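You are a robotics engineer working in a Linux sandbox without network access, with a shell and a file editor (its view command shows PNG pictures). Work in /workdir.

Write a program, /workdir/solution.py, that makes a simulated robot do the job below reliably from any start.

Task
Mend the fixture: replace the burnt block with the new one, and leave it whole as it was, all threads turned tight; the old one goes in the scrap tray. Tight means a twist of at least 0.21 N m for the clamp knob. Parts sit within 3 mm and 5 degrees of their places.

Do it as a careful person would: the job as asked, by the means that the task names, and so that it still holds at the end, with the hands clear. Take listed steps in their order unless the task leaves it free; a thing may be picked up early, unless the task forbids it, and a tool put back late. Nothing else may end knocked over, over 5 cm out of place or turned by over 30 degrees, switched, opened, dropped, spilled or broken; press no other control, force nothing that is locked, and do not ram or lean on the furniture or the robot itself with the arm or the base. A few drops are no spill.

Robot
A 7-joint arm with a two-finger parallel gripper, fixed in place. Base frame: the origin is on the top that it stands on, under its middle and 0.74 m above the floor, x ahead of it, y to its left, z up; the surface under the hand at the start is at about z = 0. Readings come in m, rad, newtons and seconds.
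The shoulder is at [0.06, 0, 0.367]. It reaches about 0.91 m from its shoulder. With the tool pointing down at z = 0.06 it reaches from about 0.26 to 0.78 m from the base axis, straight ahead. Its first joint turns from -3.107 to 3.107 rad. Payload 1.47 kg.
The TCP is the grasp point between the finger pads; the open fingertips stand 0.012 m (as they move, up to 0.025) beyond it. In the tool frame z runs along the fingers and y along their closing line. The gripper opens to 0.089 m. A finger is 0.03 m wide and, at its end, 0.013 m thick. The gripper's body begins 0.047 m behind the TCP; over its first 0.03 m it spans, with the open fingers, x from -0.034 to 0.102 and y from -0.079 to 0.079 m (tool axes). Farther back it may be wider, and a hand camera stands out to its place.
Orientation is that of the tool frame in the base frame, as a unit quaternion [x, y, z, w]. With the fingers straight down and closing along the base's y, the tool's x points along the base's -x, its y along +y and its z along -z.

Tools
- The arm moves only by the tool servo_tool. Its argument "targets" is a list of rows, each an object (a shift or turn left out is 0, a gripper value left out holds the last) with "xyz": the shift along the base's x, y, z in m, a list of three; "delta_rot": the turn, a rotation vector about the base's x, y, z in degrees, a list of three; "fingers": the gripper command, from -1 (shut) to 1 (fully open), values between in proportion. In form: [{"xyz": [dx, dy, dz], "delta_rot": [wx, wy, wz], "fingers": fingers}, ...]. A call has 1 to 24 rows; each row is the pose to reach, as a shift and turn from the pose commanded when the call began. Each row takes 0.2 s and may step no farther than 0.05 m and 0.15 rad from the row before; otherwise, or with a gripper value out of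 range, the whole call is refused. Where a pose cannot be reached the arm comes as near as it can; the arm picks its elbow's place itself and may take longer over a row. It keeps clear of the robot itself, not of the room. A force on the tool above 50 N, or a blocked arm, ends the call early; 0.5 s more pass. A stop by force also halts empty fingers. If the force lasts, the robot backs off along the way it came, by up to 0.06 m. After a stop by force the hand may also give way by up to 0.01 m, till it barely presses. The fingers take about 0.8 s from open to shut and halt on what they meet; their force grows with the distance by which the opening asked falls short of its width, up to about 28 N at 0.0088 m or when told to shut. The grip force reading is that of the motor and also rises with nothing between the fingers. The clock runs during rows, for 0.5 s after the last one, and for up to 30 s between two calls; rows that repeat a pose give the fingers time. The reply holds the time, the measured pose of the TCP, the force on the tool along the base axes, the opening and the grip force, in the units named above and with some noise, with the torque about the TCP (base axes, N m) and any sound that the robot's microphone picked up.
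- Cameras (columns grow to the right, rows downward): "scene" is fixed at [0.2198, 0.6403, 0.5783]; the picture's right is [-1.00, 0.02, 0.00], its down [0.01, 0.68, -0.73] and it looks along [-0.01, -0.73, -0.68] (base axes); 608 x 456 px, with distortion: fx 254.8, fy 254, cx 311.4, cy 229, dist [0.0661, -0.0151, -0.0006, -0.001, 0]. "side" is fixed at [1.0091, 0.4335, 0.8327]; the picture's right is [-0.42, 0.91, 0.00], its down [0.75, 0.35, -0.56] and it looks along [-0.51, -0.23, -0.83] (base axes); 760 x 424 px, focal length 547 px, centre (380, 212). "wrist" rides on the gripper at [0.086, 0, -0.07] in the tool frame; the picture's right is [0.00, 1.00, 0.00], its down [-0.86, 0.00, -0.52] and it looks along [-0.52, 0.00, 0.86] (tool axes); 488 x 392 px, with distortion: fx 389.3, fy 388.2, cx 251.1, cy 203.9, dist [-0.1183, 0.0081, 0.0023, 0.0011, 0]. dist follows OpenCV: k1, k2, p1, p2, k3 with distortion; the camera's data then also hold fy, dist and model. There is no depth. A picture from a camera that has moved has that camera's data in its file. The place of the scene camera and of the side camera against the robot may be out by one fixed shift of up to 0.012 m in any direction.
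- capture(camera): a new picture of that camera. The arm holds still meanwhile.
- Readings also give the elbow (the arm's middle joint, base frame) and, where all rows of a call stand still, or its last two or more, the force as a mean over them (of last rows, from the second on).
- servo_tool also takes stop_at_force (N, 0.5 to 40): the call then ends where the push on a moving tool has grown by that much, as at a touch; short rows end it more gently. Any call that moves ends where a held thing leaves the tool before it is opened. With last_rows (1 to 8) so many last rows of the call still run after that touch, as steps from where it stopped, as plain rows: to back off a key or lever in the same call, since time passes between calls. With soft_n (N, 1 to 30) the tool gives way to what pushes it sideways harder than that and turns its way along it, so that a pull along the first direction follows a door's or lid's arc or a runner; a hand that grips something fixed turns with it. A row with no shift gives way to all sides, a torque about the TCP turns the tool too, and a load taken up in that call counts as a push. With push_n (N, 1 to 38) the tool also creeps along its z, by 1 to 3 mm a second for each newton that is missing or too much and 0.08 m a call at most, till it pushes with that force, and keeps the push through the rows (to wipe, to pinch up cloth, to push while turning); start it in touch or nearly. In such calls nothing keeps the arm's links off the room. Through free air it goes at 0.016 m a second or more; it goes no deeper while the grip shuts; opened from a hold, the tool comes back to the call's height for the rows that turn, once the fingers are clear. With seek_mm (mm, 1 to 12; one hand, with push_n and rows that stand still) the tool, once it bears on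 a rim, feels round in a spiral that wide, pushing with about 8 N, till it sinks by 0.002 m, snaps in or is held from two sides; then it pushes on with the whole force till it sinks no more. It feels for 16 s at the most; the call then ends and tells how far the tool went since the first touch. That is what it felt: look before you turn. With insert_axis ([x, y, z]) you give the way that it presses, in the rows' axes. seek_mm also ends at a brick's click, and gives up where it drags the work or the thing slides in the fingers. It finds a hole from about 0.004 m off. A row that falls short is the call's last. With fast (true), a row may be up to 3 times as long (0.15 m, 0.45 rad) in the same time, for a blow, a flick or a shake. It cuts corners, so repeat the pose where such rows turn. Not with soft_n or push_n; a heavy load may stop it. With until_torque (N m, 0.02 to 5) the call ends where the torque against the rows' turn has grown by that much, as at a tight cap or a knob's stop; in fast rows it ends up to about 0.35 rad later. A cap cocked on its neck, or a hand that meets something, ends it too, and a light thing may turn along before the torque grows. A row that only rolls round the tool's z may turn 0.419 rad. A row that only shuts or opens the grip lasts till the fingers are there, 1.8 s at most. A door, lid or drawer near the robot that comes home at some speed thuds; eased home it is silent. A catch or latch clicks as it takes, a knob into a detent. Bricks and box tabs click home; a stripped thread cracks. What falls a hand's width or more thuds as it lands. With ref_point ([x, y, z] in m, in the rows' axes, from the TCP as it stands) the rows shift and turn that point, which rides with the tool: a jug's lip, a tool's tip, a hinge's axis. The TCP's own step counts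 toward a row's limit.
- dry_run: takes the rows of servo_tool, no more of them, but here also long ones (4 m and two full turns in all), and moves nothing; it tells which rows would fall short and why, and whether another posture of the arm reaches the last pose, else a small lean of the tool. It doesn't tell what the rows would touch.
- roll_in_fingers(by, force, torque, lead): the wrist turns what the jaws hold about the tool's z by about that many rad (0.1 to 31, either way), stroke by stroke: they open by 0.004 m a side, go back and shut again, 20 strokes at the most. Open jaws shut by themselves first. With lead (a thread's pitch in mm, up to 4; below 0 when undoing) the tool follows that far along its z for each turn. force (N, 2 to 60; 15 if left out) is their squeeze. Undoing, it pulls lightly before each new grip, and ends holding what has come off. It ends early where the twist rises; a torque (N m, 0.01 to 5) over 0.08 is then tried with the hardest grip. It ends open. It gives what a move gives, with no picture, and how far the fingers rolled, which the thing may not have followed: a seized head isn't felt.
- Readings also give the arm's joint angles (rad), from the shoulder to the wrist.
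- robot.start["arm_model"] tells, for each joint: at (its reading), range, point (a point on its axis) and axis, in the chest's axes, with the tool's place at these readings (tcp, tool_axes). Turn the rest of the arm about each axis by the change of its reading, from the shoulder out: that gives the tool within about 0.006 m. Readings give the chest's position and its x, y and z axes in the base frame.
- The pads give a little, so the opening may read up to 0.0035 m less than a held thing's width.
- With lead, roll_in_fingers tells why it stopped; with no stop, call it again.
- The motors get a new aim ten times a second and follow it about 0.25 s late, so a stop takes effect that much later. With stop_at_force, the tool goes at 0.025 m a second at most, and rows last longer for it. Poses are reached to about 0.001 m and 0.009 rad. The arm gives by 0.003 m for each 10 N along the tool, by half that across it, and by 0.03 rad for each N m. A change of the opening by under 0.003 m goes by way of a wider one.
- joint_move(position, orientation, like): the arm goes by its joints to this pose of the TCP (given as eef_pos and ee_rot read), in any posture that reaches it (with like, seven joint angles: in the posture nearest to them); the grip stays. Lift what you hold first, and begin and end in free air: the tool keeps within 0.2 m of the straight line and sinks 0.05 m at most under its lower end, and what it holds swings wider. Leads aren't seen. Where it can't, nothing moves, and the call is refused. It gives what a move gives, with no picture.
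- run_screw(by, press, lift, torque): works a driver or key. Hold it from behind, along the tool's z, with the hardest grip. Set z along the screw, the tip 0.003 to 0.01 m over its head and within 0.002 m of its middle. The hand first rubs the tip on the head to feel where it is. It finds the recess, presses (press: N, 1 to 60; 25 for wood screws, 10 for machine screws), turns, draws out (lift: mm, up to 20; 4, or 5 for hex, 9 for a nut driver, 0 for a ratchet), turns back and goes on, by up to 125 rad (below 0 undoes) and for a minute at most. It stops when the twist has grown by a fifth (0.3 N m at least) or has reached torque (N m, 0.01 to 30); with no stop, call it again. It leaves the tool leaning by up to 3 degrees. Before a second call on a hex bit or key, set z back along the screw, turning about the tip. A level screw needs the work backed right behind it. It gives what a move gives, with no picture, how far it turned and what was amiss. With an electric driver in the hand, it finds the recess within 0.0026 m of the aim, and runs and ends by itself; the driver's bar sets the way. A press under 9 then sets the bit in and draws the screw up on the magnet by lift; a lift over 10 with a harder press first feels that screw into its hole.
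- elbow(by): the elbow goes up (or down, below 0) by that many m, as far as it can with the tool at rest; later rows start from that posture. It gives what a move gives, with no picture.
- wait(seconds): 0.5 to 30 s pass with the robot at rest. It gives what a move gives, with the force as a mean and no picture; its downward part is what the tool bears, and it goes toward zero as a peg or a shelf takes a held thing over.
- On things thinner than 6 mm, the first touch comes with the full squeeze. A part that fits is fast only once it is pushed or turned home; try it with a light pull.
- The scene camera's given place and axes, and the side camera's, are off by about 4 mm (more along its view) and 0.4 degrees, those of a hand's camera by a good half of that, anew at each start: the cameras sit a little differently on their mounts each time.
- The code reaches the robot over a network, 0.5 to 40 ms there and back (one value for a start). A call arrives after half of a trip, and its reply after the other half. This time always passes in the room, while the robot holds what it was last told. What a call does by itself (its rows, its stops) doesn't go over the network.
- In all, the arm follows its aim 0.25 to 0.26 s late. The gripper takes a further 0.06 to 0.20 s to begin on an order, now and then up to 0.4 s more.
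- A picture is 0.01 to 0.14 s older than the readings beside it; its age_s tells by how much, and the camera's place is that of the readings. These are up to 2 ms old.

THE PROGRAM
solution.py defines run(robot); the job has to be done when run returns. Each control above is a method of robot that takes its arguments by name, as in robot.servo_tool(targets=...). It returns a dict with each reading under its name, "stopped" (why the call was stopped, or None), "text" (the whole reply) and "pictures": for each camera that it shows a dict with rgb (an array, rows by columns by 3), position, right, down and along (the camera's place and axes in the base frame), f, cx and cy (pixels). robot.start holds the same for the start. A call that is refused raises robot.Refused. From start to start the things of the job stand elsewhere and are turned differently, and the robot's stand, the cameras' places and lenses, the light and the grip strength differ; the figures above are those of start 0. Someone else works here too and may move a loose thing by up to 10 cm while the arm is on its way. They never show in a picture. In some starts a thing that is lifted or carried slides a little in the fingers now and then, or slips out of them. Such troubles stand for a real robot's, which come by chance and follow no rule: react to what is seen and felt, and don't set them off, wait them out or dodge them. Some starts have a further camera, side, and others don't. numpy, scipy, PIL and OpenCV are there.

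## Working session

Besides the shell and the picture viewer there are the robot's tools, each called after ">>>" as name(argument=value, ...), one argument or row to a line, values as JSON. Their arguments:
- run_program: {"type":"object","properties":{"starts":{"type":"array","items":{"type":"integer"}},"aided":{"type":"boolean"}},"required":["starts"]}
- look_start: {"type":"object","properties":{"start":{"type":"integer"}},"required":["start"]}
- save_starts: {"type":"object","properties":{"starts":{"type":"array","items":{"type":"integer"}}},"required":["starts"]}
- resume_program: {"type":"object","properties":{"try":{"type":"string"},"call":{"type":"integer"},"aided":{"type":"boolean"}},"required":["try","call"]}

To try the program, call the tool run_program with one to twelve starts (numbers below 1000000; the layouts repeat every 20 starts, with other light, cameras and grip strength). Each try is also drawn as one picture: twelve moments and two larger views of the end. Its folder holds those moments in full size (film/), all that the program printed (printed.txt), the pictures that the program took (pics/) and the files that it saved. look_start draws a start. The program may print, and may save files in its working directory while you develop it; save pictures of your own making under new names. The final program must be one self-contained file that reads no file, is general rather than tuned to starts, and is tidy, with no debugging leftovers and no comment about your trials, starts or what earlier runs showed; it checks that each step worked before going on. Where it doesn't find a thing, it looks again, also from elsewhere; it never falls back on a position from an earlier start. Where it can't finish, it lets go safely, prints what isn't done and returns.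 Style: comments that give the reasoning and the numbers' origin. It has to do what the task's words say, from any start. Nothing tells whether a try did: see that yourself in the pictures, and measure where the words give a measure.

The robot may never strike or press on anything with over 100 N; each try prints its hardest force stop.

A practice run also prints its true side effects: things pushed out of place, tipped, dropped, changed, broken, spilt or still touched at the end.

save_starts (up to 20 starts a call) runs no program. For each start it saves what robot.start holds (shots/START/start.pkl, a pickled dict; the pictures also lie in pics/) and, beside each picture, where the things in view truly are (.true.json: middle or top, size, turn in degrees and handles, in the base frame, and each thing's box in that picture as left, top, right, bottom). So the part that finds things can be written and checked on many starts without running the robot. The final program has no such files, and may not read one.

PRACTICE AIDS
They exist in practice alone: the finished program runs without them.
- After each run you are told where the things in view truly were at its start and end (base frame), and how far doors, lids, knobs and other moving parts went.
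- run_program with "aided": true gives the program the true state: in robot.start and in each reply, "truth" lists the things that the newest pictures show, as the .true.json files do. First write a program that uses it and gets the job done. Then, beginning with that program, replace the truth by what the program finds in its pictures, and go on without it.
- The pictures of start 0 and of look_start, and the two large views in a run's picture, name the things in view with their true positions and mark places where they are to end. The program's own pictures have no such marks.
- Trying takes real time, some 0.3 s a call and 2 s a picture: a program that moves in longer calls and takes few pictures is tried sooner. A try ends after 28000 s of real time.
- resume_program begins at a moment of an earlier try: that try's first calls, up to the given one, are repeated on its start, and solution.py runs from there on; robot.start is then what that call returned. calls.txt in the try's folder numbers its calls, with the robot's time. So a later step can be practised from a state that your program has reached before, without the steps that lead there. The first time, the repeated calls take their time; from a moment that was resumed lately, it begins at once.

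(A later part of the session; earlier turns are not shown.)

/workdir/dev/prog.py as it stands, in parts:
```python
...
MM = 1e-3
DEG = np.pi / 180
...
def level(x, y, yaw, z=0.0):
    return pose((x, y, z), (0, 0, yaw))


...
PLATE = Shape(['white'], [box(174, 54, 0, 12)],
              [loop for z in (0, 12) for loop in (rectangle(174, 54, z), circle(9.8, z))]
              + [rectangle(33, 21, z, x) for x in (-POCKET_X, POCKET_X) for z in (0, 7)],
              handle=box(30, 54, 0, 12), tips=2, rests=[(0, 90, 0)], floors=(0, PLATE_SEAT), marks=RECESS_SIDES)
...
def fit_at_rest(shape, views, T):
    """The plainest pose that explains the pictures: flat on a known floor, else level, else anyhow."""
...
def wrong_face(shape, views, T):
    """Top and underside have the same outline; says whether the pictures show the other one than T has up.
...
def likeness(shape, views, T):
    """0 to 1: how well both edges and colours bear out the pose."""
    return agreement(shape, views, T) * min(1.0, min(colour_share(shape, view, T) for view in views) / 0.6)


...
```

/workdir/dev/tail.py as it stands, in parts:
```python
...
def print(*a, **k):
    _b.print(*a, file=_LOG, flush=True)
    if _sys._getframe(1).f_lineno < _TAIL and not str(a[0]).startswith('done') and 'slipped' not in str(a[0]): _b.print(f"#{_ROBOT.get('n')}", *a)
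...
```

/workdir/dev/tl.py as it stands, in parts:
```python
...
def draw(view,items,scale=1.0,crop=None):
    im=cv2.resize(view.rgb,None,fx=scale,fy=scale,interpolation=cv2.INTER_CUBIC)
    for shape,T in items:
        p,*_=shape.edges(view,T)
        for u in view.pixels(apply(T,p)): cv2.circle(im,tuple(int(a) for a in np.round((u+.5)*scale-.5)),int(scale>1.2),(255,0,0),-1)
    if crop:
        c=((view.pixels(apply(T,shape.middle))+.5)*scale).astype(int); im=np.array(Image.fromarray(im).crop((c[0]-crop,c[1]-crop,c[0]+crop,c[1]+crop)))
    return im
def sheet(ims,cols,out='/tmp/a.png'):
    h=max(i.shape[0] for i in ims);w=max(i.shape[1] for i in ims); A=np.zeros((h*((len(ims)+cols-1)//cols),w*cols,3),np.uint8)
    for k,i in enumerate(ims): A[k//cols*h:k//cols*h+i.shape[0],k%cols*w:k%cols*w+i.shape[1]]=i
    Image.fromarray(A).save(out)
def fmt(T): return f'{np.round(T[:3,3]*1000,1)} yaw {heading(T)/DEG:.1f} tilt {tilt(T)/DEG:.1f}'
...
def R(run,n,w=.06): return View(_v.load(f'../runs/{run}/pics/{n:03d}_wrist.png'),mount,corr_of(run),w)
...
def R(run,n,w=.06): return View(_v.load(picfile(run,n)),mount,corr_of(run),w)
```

```bash
cd /workdir/dev; sed -n 340,660p p1_vision.py; cat tail.py
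```

```text
        return self.pose[:3, 3] + ray * (z - self.pose[2, 3]) / ray[2] if ray[2] < -0.1 else None

    def inside(self, uv, border):
        return (uv >= border).all(-1) & (uv <= (self.width - 1 - border, self.height - 1 - border)).all(-1)

    def shows(self, points):
        """Which points are in the picture and not behind anything known."""
        seen = self.inside(self.pixels(points), 5)
        for solid, T in self.screens:
            back = inv(T)
            seen &= ~solid.blocks(apply(back, points), apply(back, self.pose[:3, 3]))
        return seen

    def sample(self, colour, points):
        """For each point: whether it is in view, and whether it has that colour there."""
        uv = self.pixels(points)
        u, v = np.moveaxis(np.clip(uv.round().astype(int), 0, (self.width - 1, self.height - 1)), -1, 0)
        seen = self.inside(uv, 1) & self.open[v, u]
        return seen, seen & self.masks[colour][v, u]

    def share(self, colour, points):
        """Of the points in view, the share that has that colour."""
        seen, has = self.sample(colour, points)
        return has.sum() / max(seen.sum(), 1)

    def silhouette(self, solids, T, grow=0):
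        canvas = np.zeros((self.height, self.width), np.uint8)
        to_camera = inv(self.pose) @ T
        for solid in solids:
            uv = self.lens_pixels(apply(to_camera, solid.corners))
            cv2.fillConvexPoly(canvas, cv2.convexHull((uv * 8).astype(np.int32)), 1, shift=3)
        if grow:
            canvas = cv2.dilate(canvas, np.ones((2 * grow + 1,) * 2, np.uint8))
        return canvas.view(bool)

    def find_edges(self, uv, normal, reach, tint, outline):
        """The offset (px) and strength of the best colour step within reach, across each edge point.
        With a tint only that counts, and on an outline it must fall outward."""
        steps = np.arange(-reach - 1.5, reach + 1.51, 0.5)
        image, profile = self.rgb.astype('f'), 0
        for aside in (-1.5, 0, 1.5):            # averaged along the edge against the grain
            at = (uv + aside * normal[:, ::-1] * (1, -1))[:, None] + steps[:, None] * normal[:, None]
            profile = profile + cv2.remap(image, at.astype('f'), None, cv2.INTER_CUBIC,
                                          borderMode=cv2.BORDER_REPLICATE) / 3
        fall = profile[:, :-2] - profile[:, 2:]
        slope = norm(fall, axis=2)
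        if tint:
            slope[outline] = np.maximum(fall[outline] @ tint, 0)
        before, here, after, steps = slope[:, :-2], slope[:, 1:-1], slope[:, 2:], steps[2:-2]
        peaks = here * ((here > before) & (here >= after))
        best = np.arange(len(uv)), (peaks * np.exp(-0.5 * (steps / reach) ** 2)).argmax(1)
        vertex = 0.25 * (before - after) / np.minimum(before - 2 * here + after, -1e-6)
        return steps[best[1]] + np.clip(vertex[best], -0.25, 0.25), peaks[best]


# ---------------------------------------------------------------- fitting

EDGE_CONTRAST = 4.5     # grey levels a pixel; the mat's own grain is about a third of this


def edge_matches(shape, view, T, reach):
    """Model edge points, the picture's edges next to them, their normals, and how many were sought."""
    points, ways, outline = shape.edges(view, T)
    if not len(points):
        return points, np.zeros((0, 2)), np.zeros((0, 2)), 0
    uv = view.pixels(apply(T, points))
    normal = unit(view.pixels(apply(T, points + 0.1 * MM * ways)) - uv)[:, ::-1] * (1, -1)
    offset, strength = view.find_edges(uv, normal, reach, shape.tint, outline)
    found = strength > EDGE_CONTRAST
    return points[found], (uv + offset[:, None] * normal)[found], normal[found], len(points)


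def agreement(shape, views, T):
    """The share of the shape's edges that lie on an edge of the picture, in the worst view."""
    shares = []
    near = 1.2 if len(views) == 1 else 2.0      # px; views disagree by what the calibration leaves
    for view in views:
        points, uv, _, sought = edge_matches(shape, view, T, 3)
        shares.append(np.sum(norm(view.pixels(apply(T, points)) - uv, axis=1) < near) / max(sought, 20))
    return min(shares)


def fit_edges(shape, views, model, spread, reaches=(7, 5, 3, 2, 2)):
    """Robust Gauss-Newton on edge distances. model(x) sets the cameras and returns the
    thing's pose; spread is how far each entry of x may be expected to stray from 0."""
    spread = np.array(spread, float)
    x = np.zeros(len(spread))

    def misses(x):
        T = model(x * spread)
        return np.concatenate([((view.pixels(apply(T, p)) - uv) * n).sum(1)
                               for view, (p, uv, n, _) in zip(views, matches)])

    for reach in reaches:
        T = model(x * spread)
        matches = [edge_matches(shape, view, T, reach) for view in views]
        if sum(len(m[0]) for m in matches) < 12:
            break
        miss = misses(x)
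        slope = np.stack([(misses(x + 1e-3 * e) - miss) / 1e-3 for e in np.eye(len(x))], 1)
        step = np.zeros(len(x))
        for _ in range(6):
            # Neighbouring points err together, so each counts as good to 2 px only.
            weighted = slope.T / (1 + ((miss + slope @ step) / (0.3 * reach)) ** 2) / 2 ** 2
            step = -np.linalg.solve(weighted @ slope + np.eye(len(x)), weighted @ miss + x)
        x = x + step
    return model(x * spread)


# How far a fit may shift (x, y, z) and turn (about x, y, z) a thing.
LYING_FLAT = (20 * MM, 20 * MM, 0.05 * MM, 0.03 * DEG, 0.03 * DEG, 20 * DEG)
LEVEL = (20 * MM, 20 * MM, 20 * MM, 0.03 * DEG, 0.03 * DEG, 20 * DEG)
ANY_WAY = (20 * MM,) * 3 + (20 * DEG,) * 3


def fit_pose(shape, views, T, spread, **options):
    return fit_edges(shape, views, lambda x: nudged(T, x, shape.middle), spread, **options)


def levelled(shape, T):
    """T, tipped by the least angle that makes one of its axes plumb."""
    axes = np.vstack([T[:3, :3].T, -T[:3, :3].T])
    up = axes[axes[:, 2].argmax()]
    return nudged(T, np.r_[0, 0, 0, unit(np.cross(up, UP)) * np.arccos(min(up[2], 1))], shape.middle)


def fit_at_rest(shape, views, T):
    """The plainest pose that explains the pictures: flat on a known floor, else level, else anyhow."""
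    if shape is TRAY:
        return fit_pose(shape, views, T, LYING_FLAT, reaches=(12, 8, 5, 3, 2))
    free = fit_pose(shape, views, T, ANY_WAY)
    sunk = max(-shape.lowest(free) / MM, 0)         # nothing is under the bench, so such a fit counts for less
    needed = agreement(shape, views, free) - 0.08 - 0.05 * sunk
    for start in (T, free):
        flat = fit_pose(shape, views, levelled(shape, start), LEVEL)
        trials = [flat]
        if abs(shape.off_floor(flat)) < 4 * MM or shape.lowest(flat) < 0:
            sight = views[-1].pose[:3, 3] - flat[:3, 3]
            on_floor = pose(-shape.off_floor(flat) * sight / sight[2]) @ flat
            trials.insert(0, fit_pose(shape, views, on_floor, LYING_FLAT, reaches=(4, 3, 2)))
        for trial in trials:
            if agreement(shape, views, trial) >= needed:
                return trial
    return free


def wrong_face(shape, views, T):
    """Top and underside have the same outline; says whether the pictures show the other one than T has up.
    In the mean picture of the marks, less any even slope, a top spans 13 grey levels or more, an underside 1."""
    upright = T[2, 2] > 0
    if not shape.marks.size or abs(T[2, 2]) < 0.7 or (shape is BURNT and upright):
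        return False
    spans = []
    for view in views:
        marks = [patch for patch in apply(T, shape.marks * (1, 1, upright)) if view.shows(patch[[0, -1]]).all()]
        if len(marks) >= 3:
            grey = view.rgb.astype('f').mean(2)
            mean = cv2.remap(grey, view.pixels(marks).astype('f'), None, cv2.INTER_LINEAR).mean(0)
            slope = PATCH + UP
            spans.append(np.ptp(mean - slope @ np.linalg.lstsq(slope, mean, rcond=None)[0]))
    return bool(spans) and (max(spans) > 6) != upright


def colour_share(shape, view, T):
    """The share of the thing's pixels that have its colours, in its worst solid."""
    left = view.open
    eye = apply(inv(T), view.pose[:3, 3])
    distance = [abs(solid.corners[:, 2].mean() - eye[2]) for solid in shape.solids]     # they are stacked along z
    whole = np.count_nonzero(view.silhouette(shape.solids, T) & left)
    shares = []
    for k in np.argsort(distance):
        drawn = view.silhouette([shape.solids[k]], T) & left
        left = left & ~drawn
        if np.count_nonzero(drawn) > max(0.25 * whole, 30):
            shares.append(np.any([view.masks[colour][drawn] for colour in shape.colours[k]], axis=0).mean())
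    return min(shares, default=0.0)


def likeness(shape, views, T):
    """0 to 1: how well both edges and colours bear out the pose."""
    return agreement(shape, views, T) * min(1.0, min(colour_share(shape, view, T) for view in views) / 0.6)


SURE, LIKELY, FAINT = 0.85, 0.55, 0.35      # likeness of a clean match, a usable one, and one worth a second look


def climb(score, T, steps, about):
    """Pattern search for the pose of highest score; steps are rows of shift and turn."""
    best = score(T)
    for scale in (1, 0.5, 0.25):
        for _ in range(12):
            start = best
            for step, sign in itertools.product(steps, (scale, -scale)):
                trial = nudged(T, sign * step, about)
                value = score(trial)
                if value > best:
                    best, T = value, trial
            if best == start:
                break
    return best, T


def blobs(view, shape, ignore=False):
    """Patches of the shape's colour and about its size: (filled mask, its middle in space)."""
    mask = view.masks[shape.colours[0][0]] & view.open & ~np.asarray(ignore)
    mask = cv2.morphologyEx(mask.astype(np.uint8), cv2.MORPH_OPEN, np.ones((2, 2), np.uint8))
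    # The scorch mark cuts the burnt block's orange into pieces, up to 25 mm apart.
    gap = int(np.clip(25 * MM * view.focal[0] / view.pose[2, 3], 3, 61)) if shape is BURNT else 3
    joined = cv2.morphologyEx(mask, cv2.MORPH_CLOSE, np.ones((gap | 1,) * 2, np.uint8))
    for contour in cv2.findContours(joined, cv2.RETR_EXTERNAL, cv2.CHAIN_APPROX_SIMPLE)[0]:
        hull = cv2.convexHull(contour)
        moments = cv2.moments(hull)
        if moments['m00'] < 20:
            continue
        point = view.point_at(np.array([moments['m10'], moments['m01']]) / moments['m00'], shape.middle[2])
        if point is None or norm(point[:2]) > 1.0:      # well out of the arm's reach
            continue
        depth = apply(inv(view.pose), point)[2]
        if 0.25 < moments['m00'] * (depth / view.focal[0]) ** 2 / (shape.size[0] * shape.size[1]) < 4:
            yield cv2.fillConvexPoly(np.zeros_like(mask), hull, 1).view(bool), point


def fit_blob(shape, view, blob, point, rest=np.eye(4), any_height=False):
    """The pose, lying as in rest, whose silhouette best covers the blob; and their overlap (0 to 1)."""
    area = np.count_nonzero(blob & view.open)

    def overlap(T):
        drawn = view.silhouette(shape.solids, T) & view.open
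        both = np.count_nonzero(drawn & blob)
        return both / max(np.count_nonzero(drawn) + area - both, 1)

    T = max((shape.resting(level(0, 0, yaw) @ rest, point[:2]) for yaw in np.arange(24) * 15 * DEG), key=overlap)
    stride = shape.size[0] / 15
    steps = [(stride, 0, 0, 0, 0, 0), (0, stride, 0, 0, 0, 0), (0, 0, 0, 0, 0, 8 * DEG)]
    if any_height:
        steps.append((*(10 * MM * unit(view.pose[:3, 3] - point)), 0, 0, 0))
    return climb(overlap, T, np.array(steps), shape.middle)


def sightings(shape, views, ignore):
    """Rough poses of all that could be the shape lying on the bench, the likeliest first."""
    found = []
    ring = along_loop(rectangle(*(shape.size[:2] + 80 * MM), 0), 10 * MM)[0]
    for view in views:
        for blob, point in blobs(view, shape, ignore(view)):
            overlap, T = fit_blob(shape, view, blob, point)
            seen, mat = view.sample('mat', apply(T, ring))      # the leaflet's drawings have no mat round them
            if overlap > 0.4:
                found.append((overlap + mat.sum() / max(seen.sum(), 1) / 2 + seen.mean() / 4, T))
    return [T for _, T in sorted(found, key=lambda entry: -entry[0])]


# ---------------------------------------------------------------- the bench from above

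BENCH_CORNER, BENCH_SIZE = np.array([-0.45, -0.95]), np.array([1.55, 1.9])    # the arm's reach, and a margin


def bench_cells(cell):
    return np.moveaxis(np.indices((BENCH_SIZE / cell).astype(int)), 0, -1) * cell + BENCH_CORNER


def bench_map(views, colour, z, cell):
    """For each cell of the bench, whether some view shows the colour at the height z there."""
    points = np.insert(bench_cells(cell), 2, z, axis=2)
    return np.any([view.sample(colour, points)[1] for view in views], axis=0)


def bench_outline(views):
    """The mat's hull, as a tall solid: walls stand only beyond it."""
    cell = 10 * MM
    mat = cv2.erode(bench_map(views, 'mat', 0, cell).astype(np.uint8), np.ones((5, 5), np.uint8))     # drops specks
    points = np.vstack([bench_cells(cell)[mat > 0] / MM, circle(400, 0)[:, :2]])    # the robot stands on it, too
    return Solid(np.vstack([np.insert(points, 2, z, axis=1) for z in (-3000, 3000)]))


def match_pattern(views, pattern, cell, yaws, bias=lambda cells, yaw: 0):
    """The best score of a pattern of (colour, weight, points in mm), and the level pose that has it."""
    pad = int(np.ceil(max(norm(points[:, :2], axis=1).max() for *_, points in pattern) * MM / cell))
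    layers = [(np.pad(bench_map(views, colour, z * MM, cell), pad) * np.float32(weight / len(points)),
               points[points[:, 2] == z] * MM)
              for colour, weight, points in pattern for z in np.unique(points[:, 2])]
    cells = bench_cells(cell)
    rows, columns = cells.shape[:2]
    best = -np.inf, None
    for yaw in yaws:
        total = np.zeros((rows, columns), 'f')
        for image, points in layers:
            for i, j in (apply(level(0, 0, yaw), points)[:, :2] / cell).round().astype(int) + pad:
                total += image[i:i + rows, j:j + columns]
        total = cv2.blur(total, (3, 3)) + bias(cells, yaw)      # the blur picks the middle of a plateau
        if total.max() > best[0]:
            best = total.max(), level(*cells.reshape(-1, 2)[total.argmax()], yaw)
    return best


def find_fixture(view):
    """A white frame with a dark knob and two windows, as an island on the mat; the score is 1 at most."""
    frame = np.vstack([grid((-78, -62, -46, -30, 30, 46, 62, 78), (-21, 21), (KNOB_SEAT,)),
                       grid((-82, 82), (-10, 10), (KNOB_SEAT,))])
    dark = np.vstack([grid((-POCKET_X - 6, -POCKET_X + 6, POCKET_X - 6, POCKET_X + 6), (0,), (PLATE_SEAT + 6,)),
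                      grid((-7, 7), (-7, 7), (68,))])
    island = grid(np.linspace(-85, 85, 7), (-36, 0, 36), (POCKET_FLOOR,))
    shore = along_loop(rectangle(260, 140, 0), 30)[0]
    pattern = [('white', 0.5, frame), ('white', -0.3, dark), ('mat', -0.7, island), ('red', -0.7, island),
               ('mat', 0.5, shore)]
    return match_pattern([view], pattern, 4 * MM, np.arange(0, 180, 5) * DEG)


def find_leaflet(views, fixture):
    """The leaflet: printed paper, no mat within its outline, and mat all round its foot."""
    board = np.array([(x, -95 + 0.575 * z, z) for x, z in grid(np.linspace(-198, 198, 11), (12, 70, 130, 190, 250))])
    foot = grid(np.linspace(-198, 198, 11), (-85, 0, 85), (0,))
    pattern = [('mat', -2.0, np.vstack([board, foot])), ('mat', 1.0, along_loop(rectangle(446, 219, 0), 20)[0]),
               ('print', 0.6, board)]

    def facing_away(cells, yaw):        # it is there to be read at work
        return -0.3 * (unit(fixture[:2, 3] - cells) @ (np.sin(yaw), -np.cos(yaw)) < 0.2)

    return match_pattern(views, pattern, 8 * MM, np.arange(0, 360, 3) * DEG, facing_away)


# ---- development logging
import time as _time
_ROBOT = {}
import builtins as _b, sys as _sys
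_LOG = open('log.txt', 'w')
def print(*a, **k):
    _b.print(*a, file=_LOG, flush=True)
    if _sys._getframe(1).f_lineno < _TAIL and not str(a[0]).startswith('done') and 'slipped' not in str(a[0]): _b.print(f"#{_ROBOT.get('n')}", *a)
_TAIL = _sys._getframe().f_lineno
def _fmt(T): return 'None' if T is None else f'{np.round(T[:3,3]*1000,1).tolist()} yaw {heading(T)/DEG:.1f} tilt {tilt(T)/DEG:.1f}'
_NAMES = {'knob': 'clamp knob', 'guide plate': 'guide plate', 'burnt block': 'burnt block', 'new block': 'block', 'sound block': 'block', 'scrap tray': 'scrap tray', 'leaflet': 'fixture leaflet'}
def _err(thing, T):
    c = apply(T, thing.shape.middle)
    L = [t for t in _ROBOT.get('truth', []) if t['name'] == _NAMES[thing.name]]
    if not L: return ''
    t = min(L, key=lambda t: norm(np.array(t['centre']) - c))
    return f" ERR {np.round((c-t['centre'])*1000,1).tolist()} dyaw {wrapped(heading(T)-t['yaw']*DEG,np.pi)/DEG:.1f} truetilt {t['tilt']}"
def _wrap(cls, name, after=None, before=None):
    f = getattr(cls, name)
    def g(self, *a, **k):
        if before: before(self, *a, **k)
        r = f(self, *a, **k)
        if after: after(self, r, *a, **k)
        return r
    setattr(cls, name, g)
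def _picture(self, camera):
    r = self.robot.capture(camera=camera); _ROBOT['n'] = _ROBOT.get('n', 0) + 1
    _ROBOT['truth'] = r.get('truth', []); return r['pictures'][camera]
Arm.picture = _picture
def _do(self, r, control, **k):
    _ROBOT['n'] = _ROBOT.get('n', 0) + 1; p = self.reply
    t = k.get('targets', [])
    if r or control != 'servo_tool' or 'push_n' in k or 'reach' in p['text'] or 'sound' in p['text'] or 'hear' in p['text'] or (len(t) == 1 and 'fingers' in t[0]):
        extra = ' | '.join(l for l in p['text'].split('\n') if not l.startswith(('eef', 'ee_rot', 'joint', 'elbow', 'chest', 'clock', 'stops so')))
        if control != 'wait': print(f"   #{_ROBOT['n']} t={p['clock']} {control}", {a: b for a, b in k.items() if a != 'targets'}, p['eef_pos'], f'j7 {self.twist:.2f}', extra[:330])
_wrap(Arm, 'do', _do)
_wrap(Arm, 'raise_elbow', before=lambda s: print(f"   #{_ROBOT['n']} at", s.reply['eef_pos'], s.reply['joint angles'], 'lack', round(elbow_above(wrist_centre(s.tool))[2] - s.reply['elbow'][2], 3)))
_wrap(Arm, 'settle', lambda s, r, goal, about=(0,0,0), **k: print(f"   #{_ROBOT['n']} settled", np.round((apply(s.tool,about)-apply(goal,about))*1000,1), np.round(turn_between(goal,s.tool)/DEG,1)))
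_wrap(Bench, 'recognise', lambda s, r, thing, *a: print(f" #{_ROBOT['n']} recognise{len(a[0])} {thing.name} {r[0]:.2f} {_fmt(r[1])}{_err(thing, r[1])}"))
_wrap(Bench, 'survey', lambda s, r: print(' survey: frame', _fmt(s.frame), _err(s.plate, s.plate.pose), 'corr', np.round(s.arm.correction[:3,3]*1000,1), np.round(turn_between(np.eye(4), s.arm.correction)/DEG,2), '\n  leaflet', _fmt(s.leaflet.pose), '\n  tray', _fmt(s.tray.pose), '\n  new', _fmt(s.new.pose), 'pocket', s.pocket))
_wrap(Hands, 'measure_grip', lambda s, r, v: print(f" #{_ROBOT['n']} grip {s.held.name} {r} {np.round(s.arm.grip[:3,3]*1000,1)} pitch {np.arctan2(s.arm.grip[0,2],-s.arm.grip[2,2])/DEG:.1f}{_err(s.held, s.arm.tool @ s.arm.grip)}"))
_wrap(Hands, 'close_on', before=lambda s, thing, tool, width: print(f" #{_ROBOT['n']} close_on {thing.name} {_fmt(thing.pose)}{_err(thing, thing.pose)} lean {np.round(lean_and_twist(tool)[0]/DEG)} twist {lean_and_twist(tool)[1]:.2f} w {width:.3f}"))
_wrap(Bench, 'lose', before=lambda s: _b.print(f"#{_ROBOT['n']} {'inj' if _ROBOT.get('inj') == _ROBOT['n'] else 'LOST'} {s.held.name} z {(s.arm.tool @ s.arm.grip)[2, 3]:.3f}"))
_wrap(Hands, 'let_go', before=lambda s: print(f" #{_ROBOT['n']} let_go {s.held.name} {_fmt(s.arm.tool @ s.arm.grip)}"))
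_likeness = likeness
def likeness(shape, views, T):
    r = _likeness(shape, views, T)
    if _ROBOT.get('k', 0) != _ROBOT['n']:
        _ROBOT['k'] = _ROBOT['n']; print(f"      like {r:.2f} edges {agreement(shape, views, T):.2f} colour {min(colour_share(shape, v, T) for v in views):.2f}")
    return r
_INJECT = 0.0
_follow = Arm.follow
def _drop(self, path, **options):
    job = _ROBOT['job']; rng = _ROBOT['rng']
    long = len(path) > 3 and job.held and (not options or options.get('stop_at_force') == 15)
    key = long and (job.held.name, job.burnt.pose is not None and norm(job.burnt.pose[:2, 3] - job.frame[:2, 3]) < .1)
    if long and key not in _ROBOT.setdefault('keys', set()) and rng.random() < _INJECT * (0.3 if options else 2):
        _ROBOT['keys'].add(key)
        _ROBOT['drops'] = _ROBOT.get('drops', 0) + 1
        k = int(rng.integers(len(path) // 2, len(path)) if options else rng.integers(1, min(len(path), 7))); leg = (path + [path[-1]] * 3)[:k + 3]
        start = self.before = self.tool; f = float(min(2 * (self.opening + 0.012) / FULL_OPENING - 1, 1))
        rows = [dict({'xyz': (T[:3, 3] - start[:3, 3]).tolist(), 'delta_rot': (turn_between(start, T) / DEG).tolist()}, **({'fingers': f} if j >= k else {})) for j, T in enumerate(leg)]
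        self.do('servo_tool', targets=rows[:24]); self.follow([raised(self.tool, 0.02)]); self.before = start; self.set_opening(0)
        _ROBOT['inj'] = _ROBOT['n']
        return 'the held thing left the tool'
    return _follow(self, path, **options)
Arm.follow = _drop
def _init(self, r, robot):
    _ROBOT['job'] = self; _ROBOT['rng'] = np.random.default_rng(int(robot.start['pictures']['wrist']['rgb'].sum()))
_wrap(Bench, '__init__', _init)
_run = run
def run(robot):
    t = _time.process_time()
    try: _run(robot)
    finally: _b.print('cpu', round(_time.process_time() - t), 'calls', _ROBOT.get('n'))
_TEST = None
if _TEST == 'flip':
    _lift = Hands.lift
    def _flip(self, j5):
        arm = self.arm; self.rise()
        self.travel(tool_pose(self.over_bench(0.45), 1.0))
        j = arm.joints
        arm.swing(tool_pose(arm.tool[:3, 3], 1.0, (0.15 * np.sign(j5), 0, 0)), [*j[:4], j5, -1.2, j[6] - np.pi])
        print('  flipped', arm.joints)
    def _lift2(self):
        _lift(self)
        if self.held is self.burnt and not _ROBOT.get('f1'):
            _ROBOT['f1'] = 1; _flip(self, 2.95); self.arm.joints[4] = 2.95; raise Trouble('test flip held')
    Hands.lift = _lift2
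    _survey = Bench.survey
    def _survey2(self):
        _survey(self); _flip(self, -2.8)
    Bench.survey = _survey2
if _TEST in ('flip', 'upend'):
    _wrong = wrong_face
    def wrong_face(shape, views, T):
        if _ROBOT.get('lie') and shape is PLATE and abs(T[2, 2]) > 0.7:
            return _wrong(shape, views, T @ shape.upended)
        return _wrong(shape, views, T)
    _put = Job.put_in_seat
    def _put2(self, thing, seat, stages):
        if thing is self.plate:
            _ROBOT['lie'] = True; thing.pose = thing.pose @ PLATE.upended; creases = PLATE.creases
            PLATE.creases = [apply(PLATE.upended, c) for c in creases]
            self.bring(thing, lambda T: tilt(T) < 10 * DEG, self.park)
            _ROBOT['lie'] = False; PLATE.creases = creases; thing.pose = thing.pose @ PLATE.upended; print('  lie ends')
        _put(self, thing, seat, stages)
    Job.put_in_seat = _put2
if _TEST == 'bridge':
    _choose = Hands.choose_grip
    def _choose2(self, thing, seats):
        if thing is self.plate and _ROBOT.get('b', 0) < 3:
            _ROBOT['b'] = _ROBOT.get('b', 0) + 1
            if _ROBOT['b'] == 2:
                options = [o for o in makeshift_grips(PLATE, thing.pose) if o[1] == BRIDGE * MM]
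                return min(options, key=lambda o: self.effort(o[0], o[1] + 2 * PLAY))[:2] if print('  bridge efforts', [self.effort(o[0], o[1] + 2 * PLAY) for o in options]) is None else None
        return _choose(self, thing, seats)
    Hands.choose_grip = _choose2
if _TEST == 'near':
    _pocket = Job.put_in_pocket
    def _pocket2(self, block, x):
        if block is self.new:
            for far, ang in ((0.19, 0.1), (0.172, -0.15)):
                xy = np.array([0.06 + far * np.cos(ang), far * np.sin(ang)]); yaw = _ROBOT['rng'].uniform(0, 6.28)
                try:
                    self.bring(block, lambda T: norm(T[:2, 3] - xy) < 0.012, lambda: self.set_down([(xy, yaw + k * np.pi / 2, -l * DEG, l / 10) for k in range(4) for l in (12, 18)]) , ())
                    _b.print('placed', far)
                except Stuck: _b.print('not placed', far)
                if self.held: self.park()
        _pocket(self, block, x)
    Job.put_in_pocket = _pocket2
    _steps = Job.steps
    Job.steps = lambda self: _steps(self)[:5]
if _TEST == 'axial':
    def _topple(self):
        global setting_down
        knob = self.knob; _choose = Hands.choose_grip; _down = setting_down
        def pitch(T): g = inv(T) @ knob.pose; return np.arctan2(g[0, 2], -g[2, 2])
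        def only(keep):
            def choose(self, thing, seats):
                o = [o for o in makeshift_grips(KNOB, thing.pose) if keep(o)]
                o = min(o, key=lambda o: o[2] + self.grip_effort(*o[:2])); print('  forced', o[1:], self.grip_effort(*o[:2])); return o[:2]
            return choose
        Hands.choose_grip = only(lambda o: abs(pitch(o[0]) - 55 * DEG) < 2 * DEG and o[1] > .031)
        self.pick(knob, self.locate(knob), ())
        setting_down = lambda grip: (pointing_down((0, 0, 0), 0) @ pose(turn=(0, -35 * DEG, 0)), 0)
        self.park(); setting_down = _down
        Hands.choose_grip = only(lambda o: o[1] < .031)
        self.pick(knob, self.locate(knob), ())
        Hands.choose_grip = _choose
    _steps = Job.steps
    Job.steps = lambda self: _steps(self)[:2] + [('topple', lambda: _topple(self))] + _steps(self)[-1:]
```

```bash
cd /workdir; ls runs | tail -12; cat dev/tl.py; cat dev/t7.py; cat dev/ed.py; grep -n "recognise\|close_on\|grip \|LOST\|inj\|trying\|let_go\|force on\|stopped" runs/042_start239/log.txt | cut -c1-260 | sed -n 1,70p
```

```text
041_start229
041_start230
041_start231
041_start233
042_start220
042_start223
042_start225
042_start227
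042_start231
042_start235
042_start238
042_start239
from prog import *
import pickle,time,v as _v
from PIL import Image
def tool_of(r):
    T=np.eye(4); T[:3,:3]=Rotation.from_quat(r['ee_rot']).as_matrix(); T[:3,3]=r['eef_pos']; return T
s0=pickle.load(open('../shots/0/start.pkl','rb'))
mount=inv(tool_of(s0))@camera_pose(s0['pictures']['wrist'])
def W(run,n,w=.089,c=np.eye(4)): return View(_v.load(f'../runs/{run:03d}_start0/pics/{n:03d}_wrist.png'),mount,c,w)
def P(n,w,c): return View(pickle.load(open(f'../runs/005_start0/{n}.pkl','rb'))['pictures']['wrist'],mount,c,w)
def draw(view,items,scale=1.0,crop=None):
    im=cv2.resize(view.rgb,None,fx=scale,fy=scale,interpolation=cv2.INTER_CUBIC)
    for shape,T in items:
        p,*_=shape.edges(view,T)
        for u in view.pixels(apply(T,p)): cv2.circle(im,tuple(int(a) for a in np.round((u+.5)*scale-.5)),int(scale>1.2),(255,0,0),-1)
    if crop:
        c=((view.pixels(apply(T,shape.middle))+.5)*scale).astype(int); im=np.array(Image.fromarray(im).crop((c[0]-crop,c[1]-crop,c[0]+crop,c[1]+crop)))
    return im
def sheet(ims,cols,out='/tmp/a.png'):
    h=max(i.shape[0] for i in ims);w=max(i.shape[1] for i in ims); A=np.zeros((h*((len(ims)+cols-1)//cols),w*cols,3),np.uint8)
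    for k,i in enumerate(ims): A[k//cols*h:k//cols*h+i.shape[0],k%cols*w:k%cols*w+i.shape[1]]=i
    Image.fromarray(A).save(out)
def fmt(T): return f'{np.round(T[:3,3]*1000,1)} yaw {heading(T)/DEG:.1f} tilt {tilt(T)/DEG:.1f}'
def calib(V,F):
    def model(x):
        for v in V: v.pose=v.given@pose(x[6:9],x[9:])
        return nudged(F,x)
    T=fit_edges(FIXTURE,V,model,LYING_FLAT+(3*MM,)*3+(.5*DEG,)*3,reaches=(10,7,5,3,2,2))
    return T,inv(V[0].given)@V[0].pose
import re,json,glob,os
def corr_of(run):
    m=re.search(r'corr \[(.*?)\] \[(.*?)\]',open(f'../runs/{run}/log.txt' if os.path.exists(f'../runs/{run}/log.txt') else f'../runs/{run}/printed.txt').read()); f=lambda s:np.array([float(a) for a in s.split()])
    return pose(f(m[1])*MM,f(m[2])*DEG)
def R(run,n,w=.06): return View(_v.load(f'../runs/{run}/pics/{n:03d}_wrist.png'),mount,corr_of(run),w)
def drawm(view,shape,T,scale=3,crop=220):
    im=cv2.resize(view.rgb,None,fx=scale,fy=scale,interpolation=cv2.INTER_CUBIC)
    p,*_=shape.edges(view,T); q,uv,_,_=edge_matches(shape,view,T,3)
    good=q[norm(view.pixels(apply(T,q))-uv,axis=1)<1.2] if len(q) else q
    for pts,c in((p,(255,0,0)),(good,(0,255,255))):
        for u in view.pixels(apply(T,pts)): cv2.circle(im,tuple(int(a) for a in np.round((u+.5)*scale-.5)),1,c,-1)
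    c=((view.pixels(apply(T,shape.middle))+.5)*scale).astype(int); return np.array(Image.fromarray(im).crop((c[0]-crop,c[1]-crop,c[0]+crop,c[1]+crop)))
def picfile(run,n):
    caps=[int(l.split()[0]) for l in open(f'../runs/{run}/calls.txt') if 'capture' in l]
    fs=[f for f in sorted(glob.glob(f'../runs/{run}/pics/*.png'),key=lambda f:int(os.path.basename(f).split('_')[0])) if not os.path.basename(f).startswith('000')]
    return fs[caps.index(n)]
def R(run,n,w=.06): return View(_v.load(picfile(run,n)),mount,corr_of(run),w)
from tl import *
import sys
run=sys.argv[1]
sheet([np.array(Image.open(picfile(run,int(n))).convert('RGB')) for n in sys.argv[2:]],3)
def sub(f,old,new):
    s=open(f).read(); assert s.count(old)==1,(f,s.count(old),old[:60]); open(f,'w').write(s.replace(old,new))
def cut(f,a,b,new):
    s=open(f).read(); assert s.count(a)==1,(f,s.count(a),a); i=s.index(a); j=s.index(b,i+1) if b else len(s); open(f,'w').write(s[:i]+new+s[j:])
P1,P2,P3='p1_vision.py','p2_robot.py','p3_job.py'
19: #21 recognise1 knob 0.98 [430.2, 100.4, 41.7] yaw 1.4 tilt 0.0 ERR [0.2, 0.4, -0.3] dyaw 1.4 truetilt 0
27: #31 recognise1 knob 0.99 [430.1, 100.2, 44.9] yaw -0.1 tilt 0.0 ERR [0.1, 0.2, -0.1] dyaw -21.1 truetilt 0
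36: #40 recognise1 knob 1.00 [430.1, 100.2, 48.2] yaw 1.0 tilt 0.0 ERR [0.1, 0.2, 0.2] dyaw -41.0 truetilt 0
41:   #46 t=247.3 roll_in_fingers {'by': -31, 'lead': -1.25, 'force': 25} [0.4296, 0.1006, 0.0904] j7 -2.86 force: [0.4, -1.4, -0.1] | wrist_torque: [-0.02, -0.02, -0.01] | width: 0.0316 | grasp_force: 28.1 | fingers rolled: -6.632 | strokes: 3 | stopped: it h
44:the knob has slipped out of the fingers; trying again
49: #55 recognise1 knob 0.99 [458.2, -10.2, 10.1] yaw 55.9 tilt 71.6 ERR [1.0, -0.1, 0.9] dyaw 24.9 truetilt 71
52: #57 recognise1 knob 1.00 [458.2, -10.4, 9.2] yaw 57.5 tilt 69.9 ERR [1.2, 0.2, 0.3] dyaw 26.5 truetilt 71
53: #57 recognise2 knob 1.00 [458.3, -10.3, 9.8] yaw 55.2 tilt 70.6 ERR [1.2, 0.1, 0.8] dyaw 24.2 truetilt 71
57: #59 recognise1 guide plate 0.98 [429.8, 99.9, 30.0] yaw 0.2 tilt 0.0 ERR [-0.2, -0.1, -0.0] dyaw 0.2 truetilt 0
61: #62 close_on guide plate [430.4, 99.9, 30.0] yaw 0.1 tilt 0.0 ERR [0.4, -0.1, -0.0] dyaw 0.1 truetilt 0 lean [ 0.  0. -0.] twist 0.26 w 0.054
65:the guide plate has slipped out of the fingers; trying again
70: #79 recognise1 guide plate 0.44 [519.8, 14.1, -0.0] yaw -10.0 tilt 0.0 ERR [-20.2, 3.1, -0.0] dyaw -0.0 truetilt 180
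73: #81 recognise1 guide plate 0.57 [520.8, 14.8, 0.0] yaw -10.1 tilt 0.0 ERR [-19.2, 3.8, 0.0] dyaw -0.1 truetilt 180
74: #81 recognise2 guide plate 0.59 [520.2, 14.8, 0.0] yaw -10.0 tilt 0.0 ERR [-19.8, 3.8, 0.0] dyaw 0.0 truetilt 180
78: #84 close_on guide plate [518.9, 13.8, 0.0] yaw -9.9 tilt 0.0 ERR [-21.1, 2.8, 0.0] dyaw 0.1 truetilt 180 lean [ 0.  0. -0.] twist 1.77 w 0.056
82:the fingers did not get hold of the guide plate; trying again
85: #97 recognise1 guide plate 0.56 [520.8, 14.7, 0.0] yaw -10.1 tilt 0.0
88: #99 recognise1 guide plate 0.61 [519.9, 14.6, 0.0] yaw -10.0 tilt 0.0
89: #99 recognise2 guide plate 0.58 [520.3, 14.6, 0.0] yaw -10.0 tilt 0.0
94: #103 close_on guide plate [519.7, 16.0, 0.0] yaw -10.1 tilt 0.0 lean [ 0.  0. -0.] twist -1.36 w 0.056
96:   #112 t=376.2 servo_tool {} [0.5207, 0.0176, 0.0364] j7 -1.13 force: [-1.2, -0.5, 1.6] | mean force: [-1.68, -0.12, 7.9] | wrist_torque: [-0.05, 0.05, -0.06] | width: 0.0002 | grasp_force: 22.0 | stopped in row 1: the force on the tool passed its limit at
98:the fingers did not get hold of the guide plate; trying again
101: #116 recognise1 guide plate 0.59 [521.0, 14.4, 0.0] yaw -10.1 tilt 0.0 ERR [-19.0, 3.4, 0.0] dyaw -0.1 truetilt 180
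104: #118 recognise1 guide plate 0.59 [520.9, 14.6, -0.0] yaw -10.1 tilt 0.0 ERR [-19.1, 3.6, -0.0] dyaw -0.1 truetilt 180
105: #118 recognise2 guide plate 0.61 [520.9, 14.5, 0.0] yaw -10.1 tilt 0.0 ERR [-19.1, 3.5, 0.0] dyaw -0.1 truetilt 180
109: #121 close_on guide plate [521.0, 14.5, -0.0] yaw -10.1 tilt 0.0 ERR [-19.0, 3.5, -0.0] dyaw -0.1 truetilt 180 lean [ 0.  0. -0.] twist 0.20 w 0.054
114: #126 grip guide plate True [ 1.1  0.3 27.2] pitch 1.1 ERR [-3.8, -0.3, -0.4] dyaw -0.0 truetilt 180
115:   #128 t=428.9 servo_tool {'stop_at_force': 4} [0.6424, -0.0197, 0.0268] j7 -0.07 force: [-0.3, 0.3, -1.4] | wrist_torque: [0.01, 0.0, -0.04] | width: 0.0539 | grasp_force: 27.4 | stopped in row 5: the force on the tool changed by as much as was asked; th
116: #128 let_go guide plate [644.0, -19.8, -0.4] yaw 5.1 tilt 0.4
120: #132 recognise1 guide plate 0.58 [628.1, -21.1, -0.0] yaw 5.4 tilt 0.0 ERR [-19.9, -2.1, -0.0] dyaw 0.4 truetilt 180
124: #135 recognise1 guide plate 0.57 [629.0, -20.7, 0.0] yaw 5.4 tilt 0.0 ERR [-19.0, -1.7, 0.0] dyaw 0.4 truetilt 180
125: #135 recognise2 guide plate 0.60 [628.1, -20.9, -0.0] yaw 5.4 tilt 0.0 ERR [-19.9, -1.9, -0.0] dyaw 0.4 truetilt 180
129: #137 recognise1 burnt block 0.92 [482.1, 100.7, 16.0] yaw -0.1 tilt 0.0 ERR [0.1, 0.7, -0.0] dyaw -0.1 truetilt 0
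132: #139 recognise1 scrap tray 0.97 [711.7, 131.5, 0.0] yaw 164.3 tilt 0.0 ERR [-0.3, -0.5, -0.2] dyaw 0.3 truetilt 0
136: #143 close_on burnt block [482.3, 100.4, 16.0] yaw 0.1 tilt 0.0 ERR [0.3, 0.4, -0.0] dyaw 0.1 truetilt 0 lean [-0.  0.  0.] twist 0.23 w 0.030
141: #155 grip burnt block True [-0.1  0.3 30.5] pitch 3.6 ERR [-0.1, -0.9, 0.8] dyaw -0.3 truetilt 0
142:   #157 t=491.9 servo_tool {'stop_at_force': 4} [0.7094, 0.1322, 0.0361] j7 0.46 force: [0.7, 0.0, 0.6] | wrist_torque: [0.03, 0.02, -0.03] | width: 0.0299 | grasp_force: 28.0 | stopped in row 10: the force on the tool changed by as much as was asked; the 
143: #157 let_go burnt block [711.0, 131.6, 5.6] yaw -15.6 tilt 0.5
147: #161 recognise1 burnt block 0.79 [710.6, 132.1, 4.0] yaw -15.6 tilt 0.0 ERR [0.7, 0.1, 0.0] dyaw 0.4 truetilt 0
151: #164 recognise1 burnt block 0.86 [710.2, 132.3, 3.7] yaw -15.6 tilt 0.9 ERR [0.3, 0.5, -0.3] dyaw 0.4 truetilt 0
152: #164 recognise2 burnt block 0.87 [710.3, 132.3, 3.3] yaw -15.6 tilt 0.0 ERR [0.3, 0.3, -0.7] dyaw 0.4 truetilt 0
155: #166 recognise1 scrap tray 0.94 [711.6, 131.2, 0.0] yaw 164.3 tilt 0.0 ERR [-0.4, -0.8, -0.2] dyaw 0.3 truetilt 0
159: #169 recognise1 new block 0.97 [197.6, 267.2, -3.5] yaw 161.3 tilt 0.0 ERR [0.6, -1.8, -3.5] dyaw 0.3 truetilt 0
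162: #171 recognise1 new block 0.85 [198.8, 269.6, -5.1] yaw 161.5 tilt 0.0 ERR [1.8, 0.6, -5.1] dyaw 0.5 truetilt 0
163: #171 recognise2 new block 0.85 [196.7, 269.2, -0.0] yaw 161.4 tilt 0.0 ERR [-0.3, 0.2, -0.0] dyaw 0.4 truetilt 0
167: #174 close_on new block [196.6, 269.1, -0.0] yaw 161.4 tilt 0.0 ERR [-0.4, 0.1, -0.0] dyaw 0.4 truetilt 0 lean [15.  2. -0.] twist -1.73 w 0.030
171:the new block has slipped out of the fingers; trying again
175: #190 recognise1 new block 0.62 [147.5, 349.4, -0.0] yaw 165.2 tilt 0.0 ERR [0.5, 0.4, -0.0] dyaw 0.2 truetilt 0
178: #192 recognise1 new block 0.78 [147.8, 350.3, -0.0] yaw 164.8 tilt 0.0 ERR [0.8, 1.3, -0.0] dyaw -0.2 truetilt 0
179: #192 recognise2 new block 0.70 [147.7, 350.2, -0.0] yaw 164.6 tilt 0.0 ERR [0.7, 1.2, -0.0] dyaw -0.4 truetilt 0
183: #195 close_on new block [147.5, 349.7, -0.0] yaw 164.7 tilt 0.0 ERR [0.5, 0.7, -0.0] dyaw -0.3 truetilt 0 lean [-0.  0.  0.] twist -1.55 w 0.030
189: #205 grip new block True [-0.4  0.2 32.8] pitch 1.0 ERR [0.2, 0.2, -1.0] dyaw -0.1 truetilt 0
191:   #214 t=599.0 servo_tool {'stop_at_force': 5} [0.481, 0.1009, 0.0514] j7 -0.04 force: [0.4, -0.8, 0.8] | wrist_torque: [0.0, 0.04, 0.01] | width: 0.03 | grasp_force: 28.6 | stopped in row 2: the force on the tool changed by as much as was asked; the comm
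193: #215 let_go new block [481.7, 99.4, 15.2] yaw 0.7 tilt 0.3
197: #219 recognise1 new block 0.98 [482.3, 100.4, 16.0] yaw 0.8 tilt 0.0 ERR [0.3, 0.4, -0.0] dyaw -0.2 truetilt 0
201: #221 recognise1 sound block 1.00 [378.5, 100.7, 16.0] yaw 0.2 tilt 0.0 ERR [0.5, 0.7, -0.0] dyaw 0.2 truetilt 0
205: #223 recognise1 guide plate 0.59 [625.9, -21.5, -0.0] yaw 5.4 tilt 0.0 ERR [-22.1, -2.5, -0.0] dyaw 0.4 truetilt 180
208: #225 recognise1 guide plate 0.57 [628.6, -21.0, 0.0] yaw 5.4 tilt 0.0 ERR [-19.4, -2.0, 0.0] dyaw 0.4 truetilt 180
209: #225 recognise2 guide plate 0.59 [628.0, -21.2, -0.0] yaw 5.4 tilt 0.0 ERR [-20.0, -2.2, -0.0] dyaw 0.4 truetilt 180
214: #229 close_on guide plate [627.8, -21.1, -0.0] yaw 5.3 tilt 0.0 ERR [-20.2, -2.1, -0.0] dyaw 0.3 truetilt 180 lean [-0.  0.  0.] twist -0.13 w 0.054
218:the guide plate has slipped out of the fingers; trying again
222: #245 recognise1 guide plate 0.14 [605.1, -7.9, -0.0] yaw 6.4 tilt 0.0 ERR [-10.9, -16.9, -0.0] dyaw 1.4 truetilt 180
223:the hand did not get to [0.679 0.023 0.3  ]: it fell short; trying again
226: #248 recognise1 guide plate 0.60 [596.8, 7.3, -0.0] yaw 5.2 tilt 0.0 ERR [-19.2, -1.7, -0.0] dyaw 0.2 truetilt 180
230: #251 recognise1 guide plate 0.59 [596.8, 7.4, -0.0] yaw 5.1 tilt 0.0 ERR [-19.2, -1.6, -0.0] dyaw 0.1 truetilt 180
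231: #251 recognise2 guide plate 0.62 [596.8, 7.4, 0.0] yaw 5.1 tilt 0.0 ERR [-19.2, -1.6, 0.0] dyaw 0.1 truetilt 180
236: #255 close_on guide plate [596.6, 7.4, -0.0] yaw 5.1 tilt 0.0 ERR [-19.4, -1.6, -0.0] dyaw 0.1 truetilt 180 lean [-0.  0.  0.] twist -0.07 w 0.054
241: #262 grip guide plate True [-2.3  0.2 26.2] pitch 0.6 ERR [-21.1, -0.6, -0.2] dyaw 0.2 truetilt 180
243:   #267 t=749.1 servo_tool {'stop_at_force': 5} [0.4327, 0.0991, 0.0789] j7 0.18 force: [0.3, 0.7, -0.5] | wrist_torque: [-0.02, 0.03, 0.04] | width: 0.0542 | grasp_force: 28.1 | stopped in row 3: the force on the tool changed by as much as was asked; the 
244:   #268 t=750.0 servo_tool {'stop_at_force': 5} [0.4331, 0.0994, 0.0789] j7 0.18 force: [0.3, -0.5, 0.5] | wrist_torque: [0.02, 0.04, -0.01] | width: 0.0542 | grasp_force: 27.8 | stopped in row 2: the force on the tool changed by as much as was asked; the 
```

```bash
cd /workdir/dev; cat > t23.py <<'EOF'
from tl import *
run='042_start239'
ims=[]
for n,xy,yaw in ((79,(540,11),-10),(81,(540,11),-10),(132,(648,-19),5),(135,(648,-19),5),(248,(616,9),5),(251,(616,9),5)):
    v=R(run,n)
    T=level(xy[0]*MM,xy[1]*MM,yaw*DEG)@PLATE.upended
    T=fit_at_rest(PLATE,[v],T)
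    T2=fit_at_rest(PLATE,[v],level(xy[0]*MM-.02,xy[1]*MM+.002,yaw*DEG))
    print(n,fmt(T),likeness(PLATE,[v],T),wrong_face(PLATE,[v],T),'|',fmt(T2),likeness(PLATE,[v],T2),wrong_face(PLATE,[v],T2))
    ims.append(draw(v,[(PLATE,T)],1.3))
sheet(ims,3)
EOF
OMP_NUM_THREADS=1 python3 t23.py
```

```text
79 [540.5  11.4  12. ] yaw -9.7 tilt 180.0 0.5595744680851064 False | [517.9  14.5  -0. ] yaw -10.0 tilt 0.0 0.4336734693877551 False
81 [540.   11.2  12. ] yaw -10.0 tilt 180.0 0.6991017964071856 False | [520.8  14.7   0. ] yaw -10.1 tilt 0.0 0.5754189944134078 False
132 [647.8 -19.2  12. ] yaw 5.4 tilt 180.0 0.863013698630137 False | [628.1 -21.   -0. ] yaw 5.4 tilt 0.0 0.5791962174940898 False
135 [648.3 -18.8  12. ] yaw 5.4 tilt 180.0 0.7413533834586467 False | [629.  -20.7   0. ] yaw 5.4 tilt 0.0 0.5695488721804511 False
248 [616.3   9.1  12. ] yaw 5.2 tilt 180.0 0.8422131147540983 False | [595.7   7.3   0. ] yaw 5.2 tilt 0.0 0.5939086294416244 False
251 [615.8   9.   12. ] yaw 5.1 tilt 180.0 0.6902654867256637 False | [598.6   7.5  -0. ] yaw 5.1 tilt 0.0 0.5944444444444444 False
```

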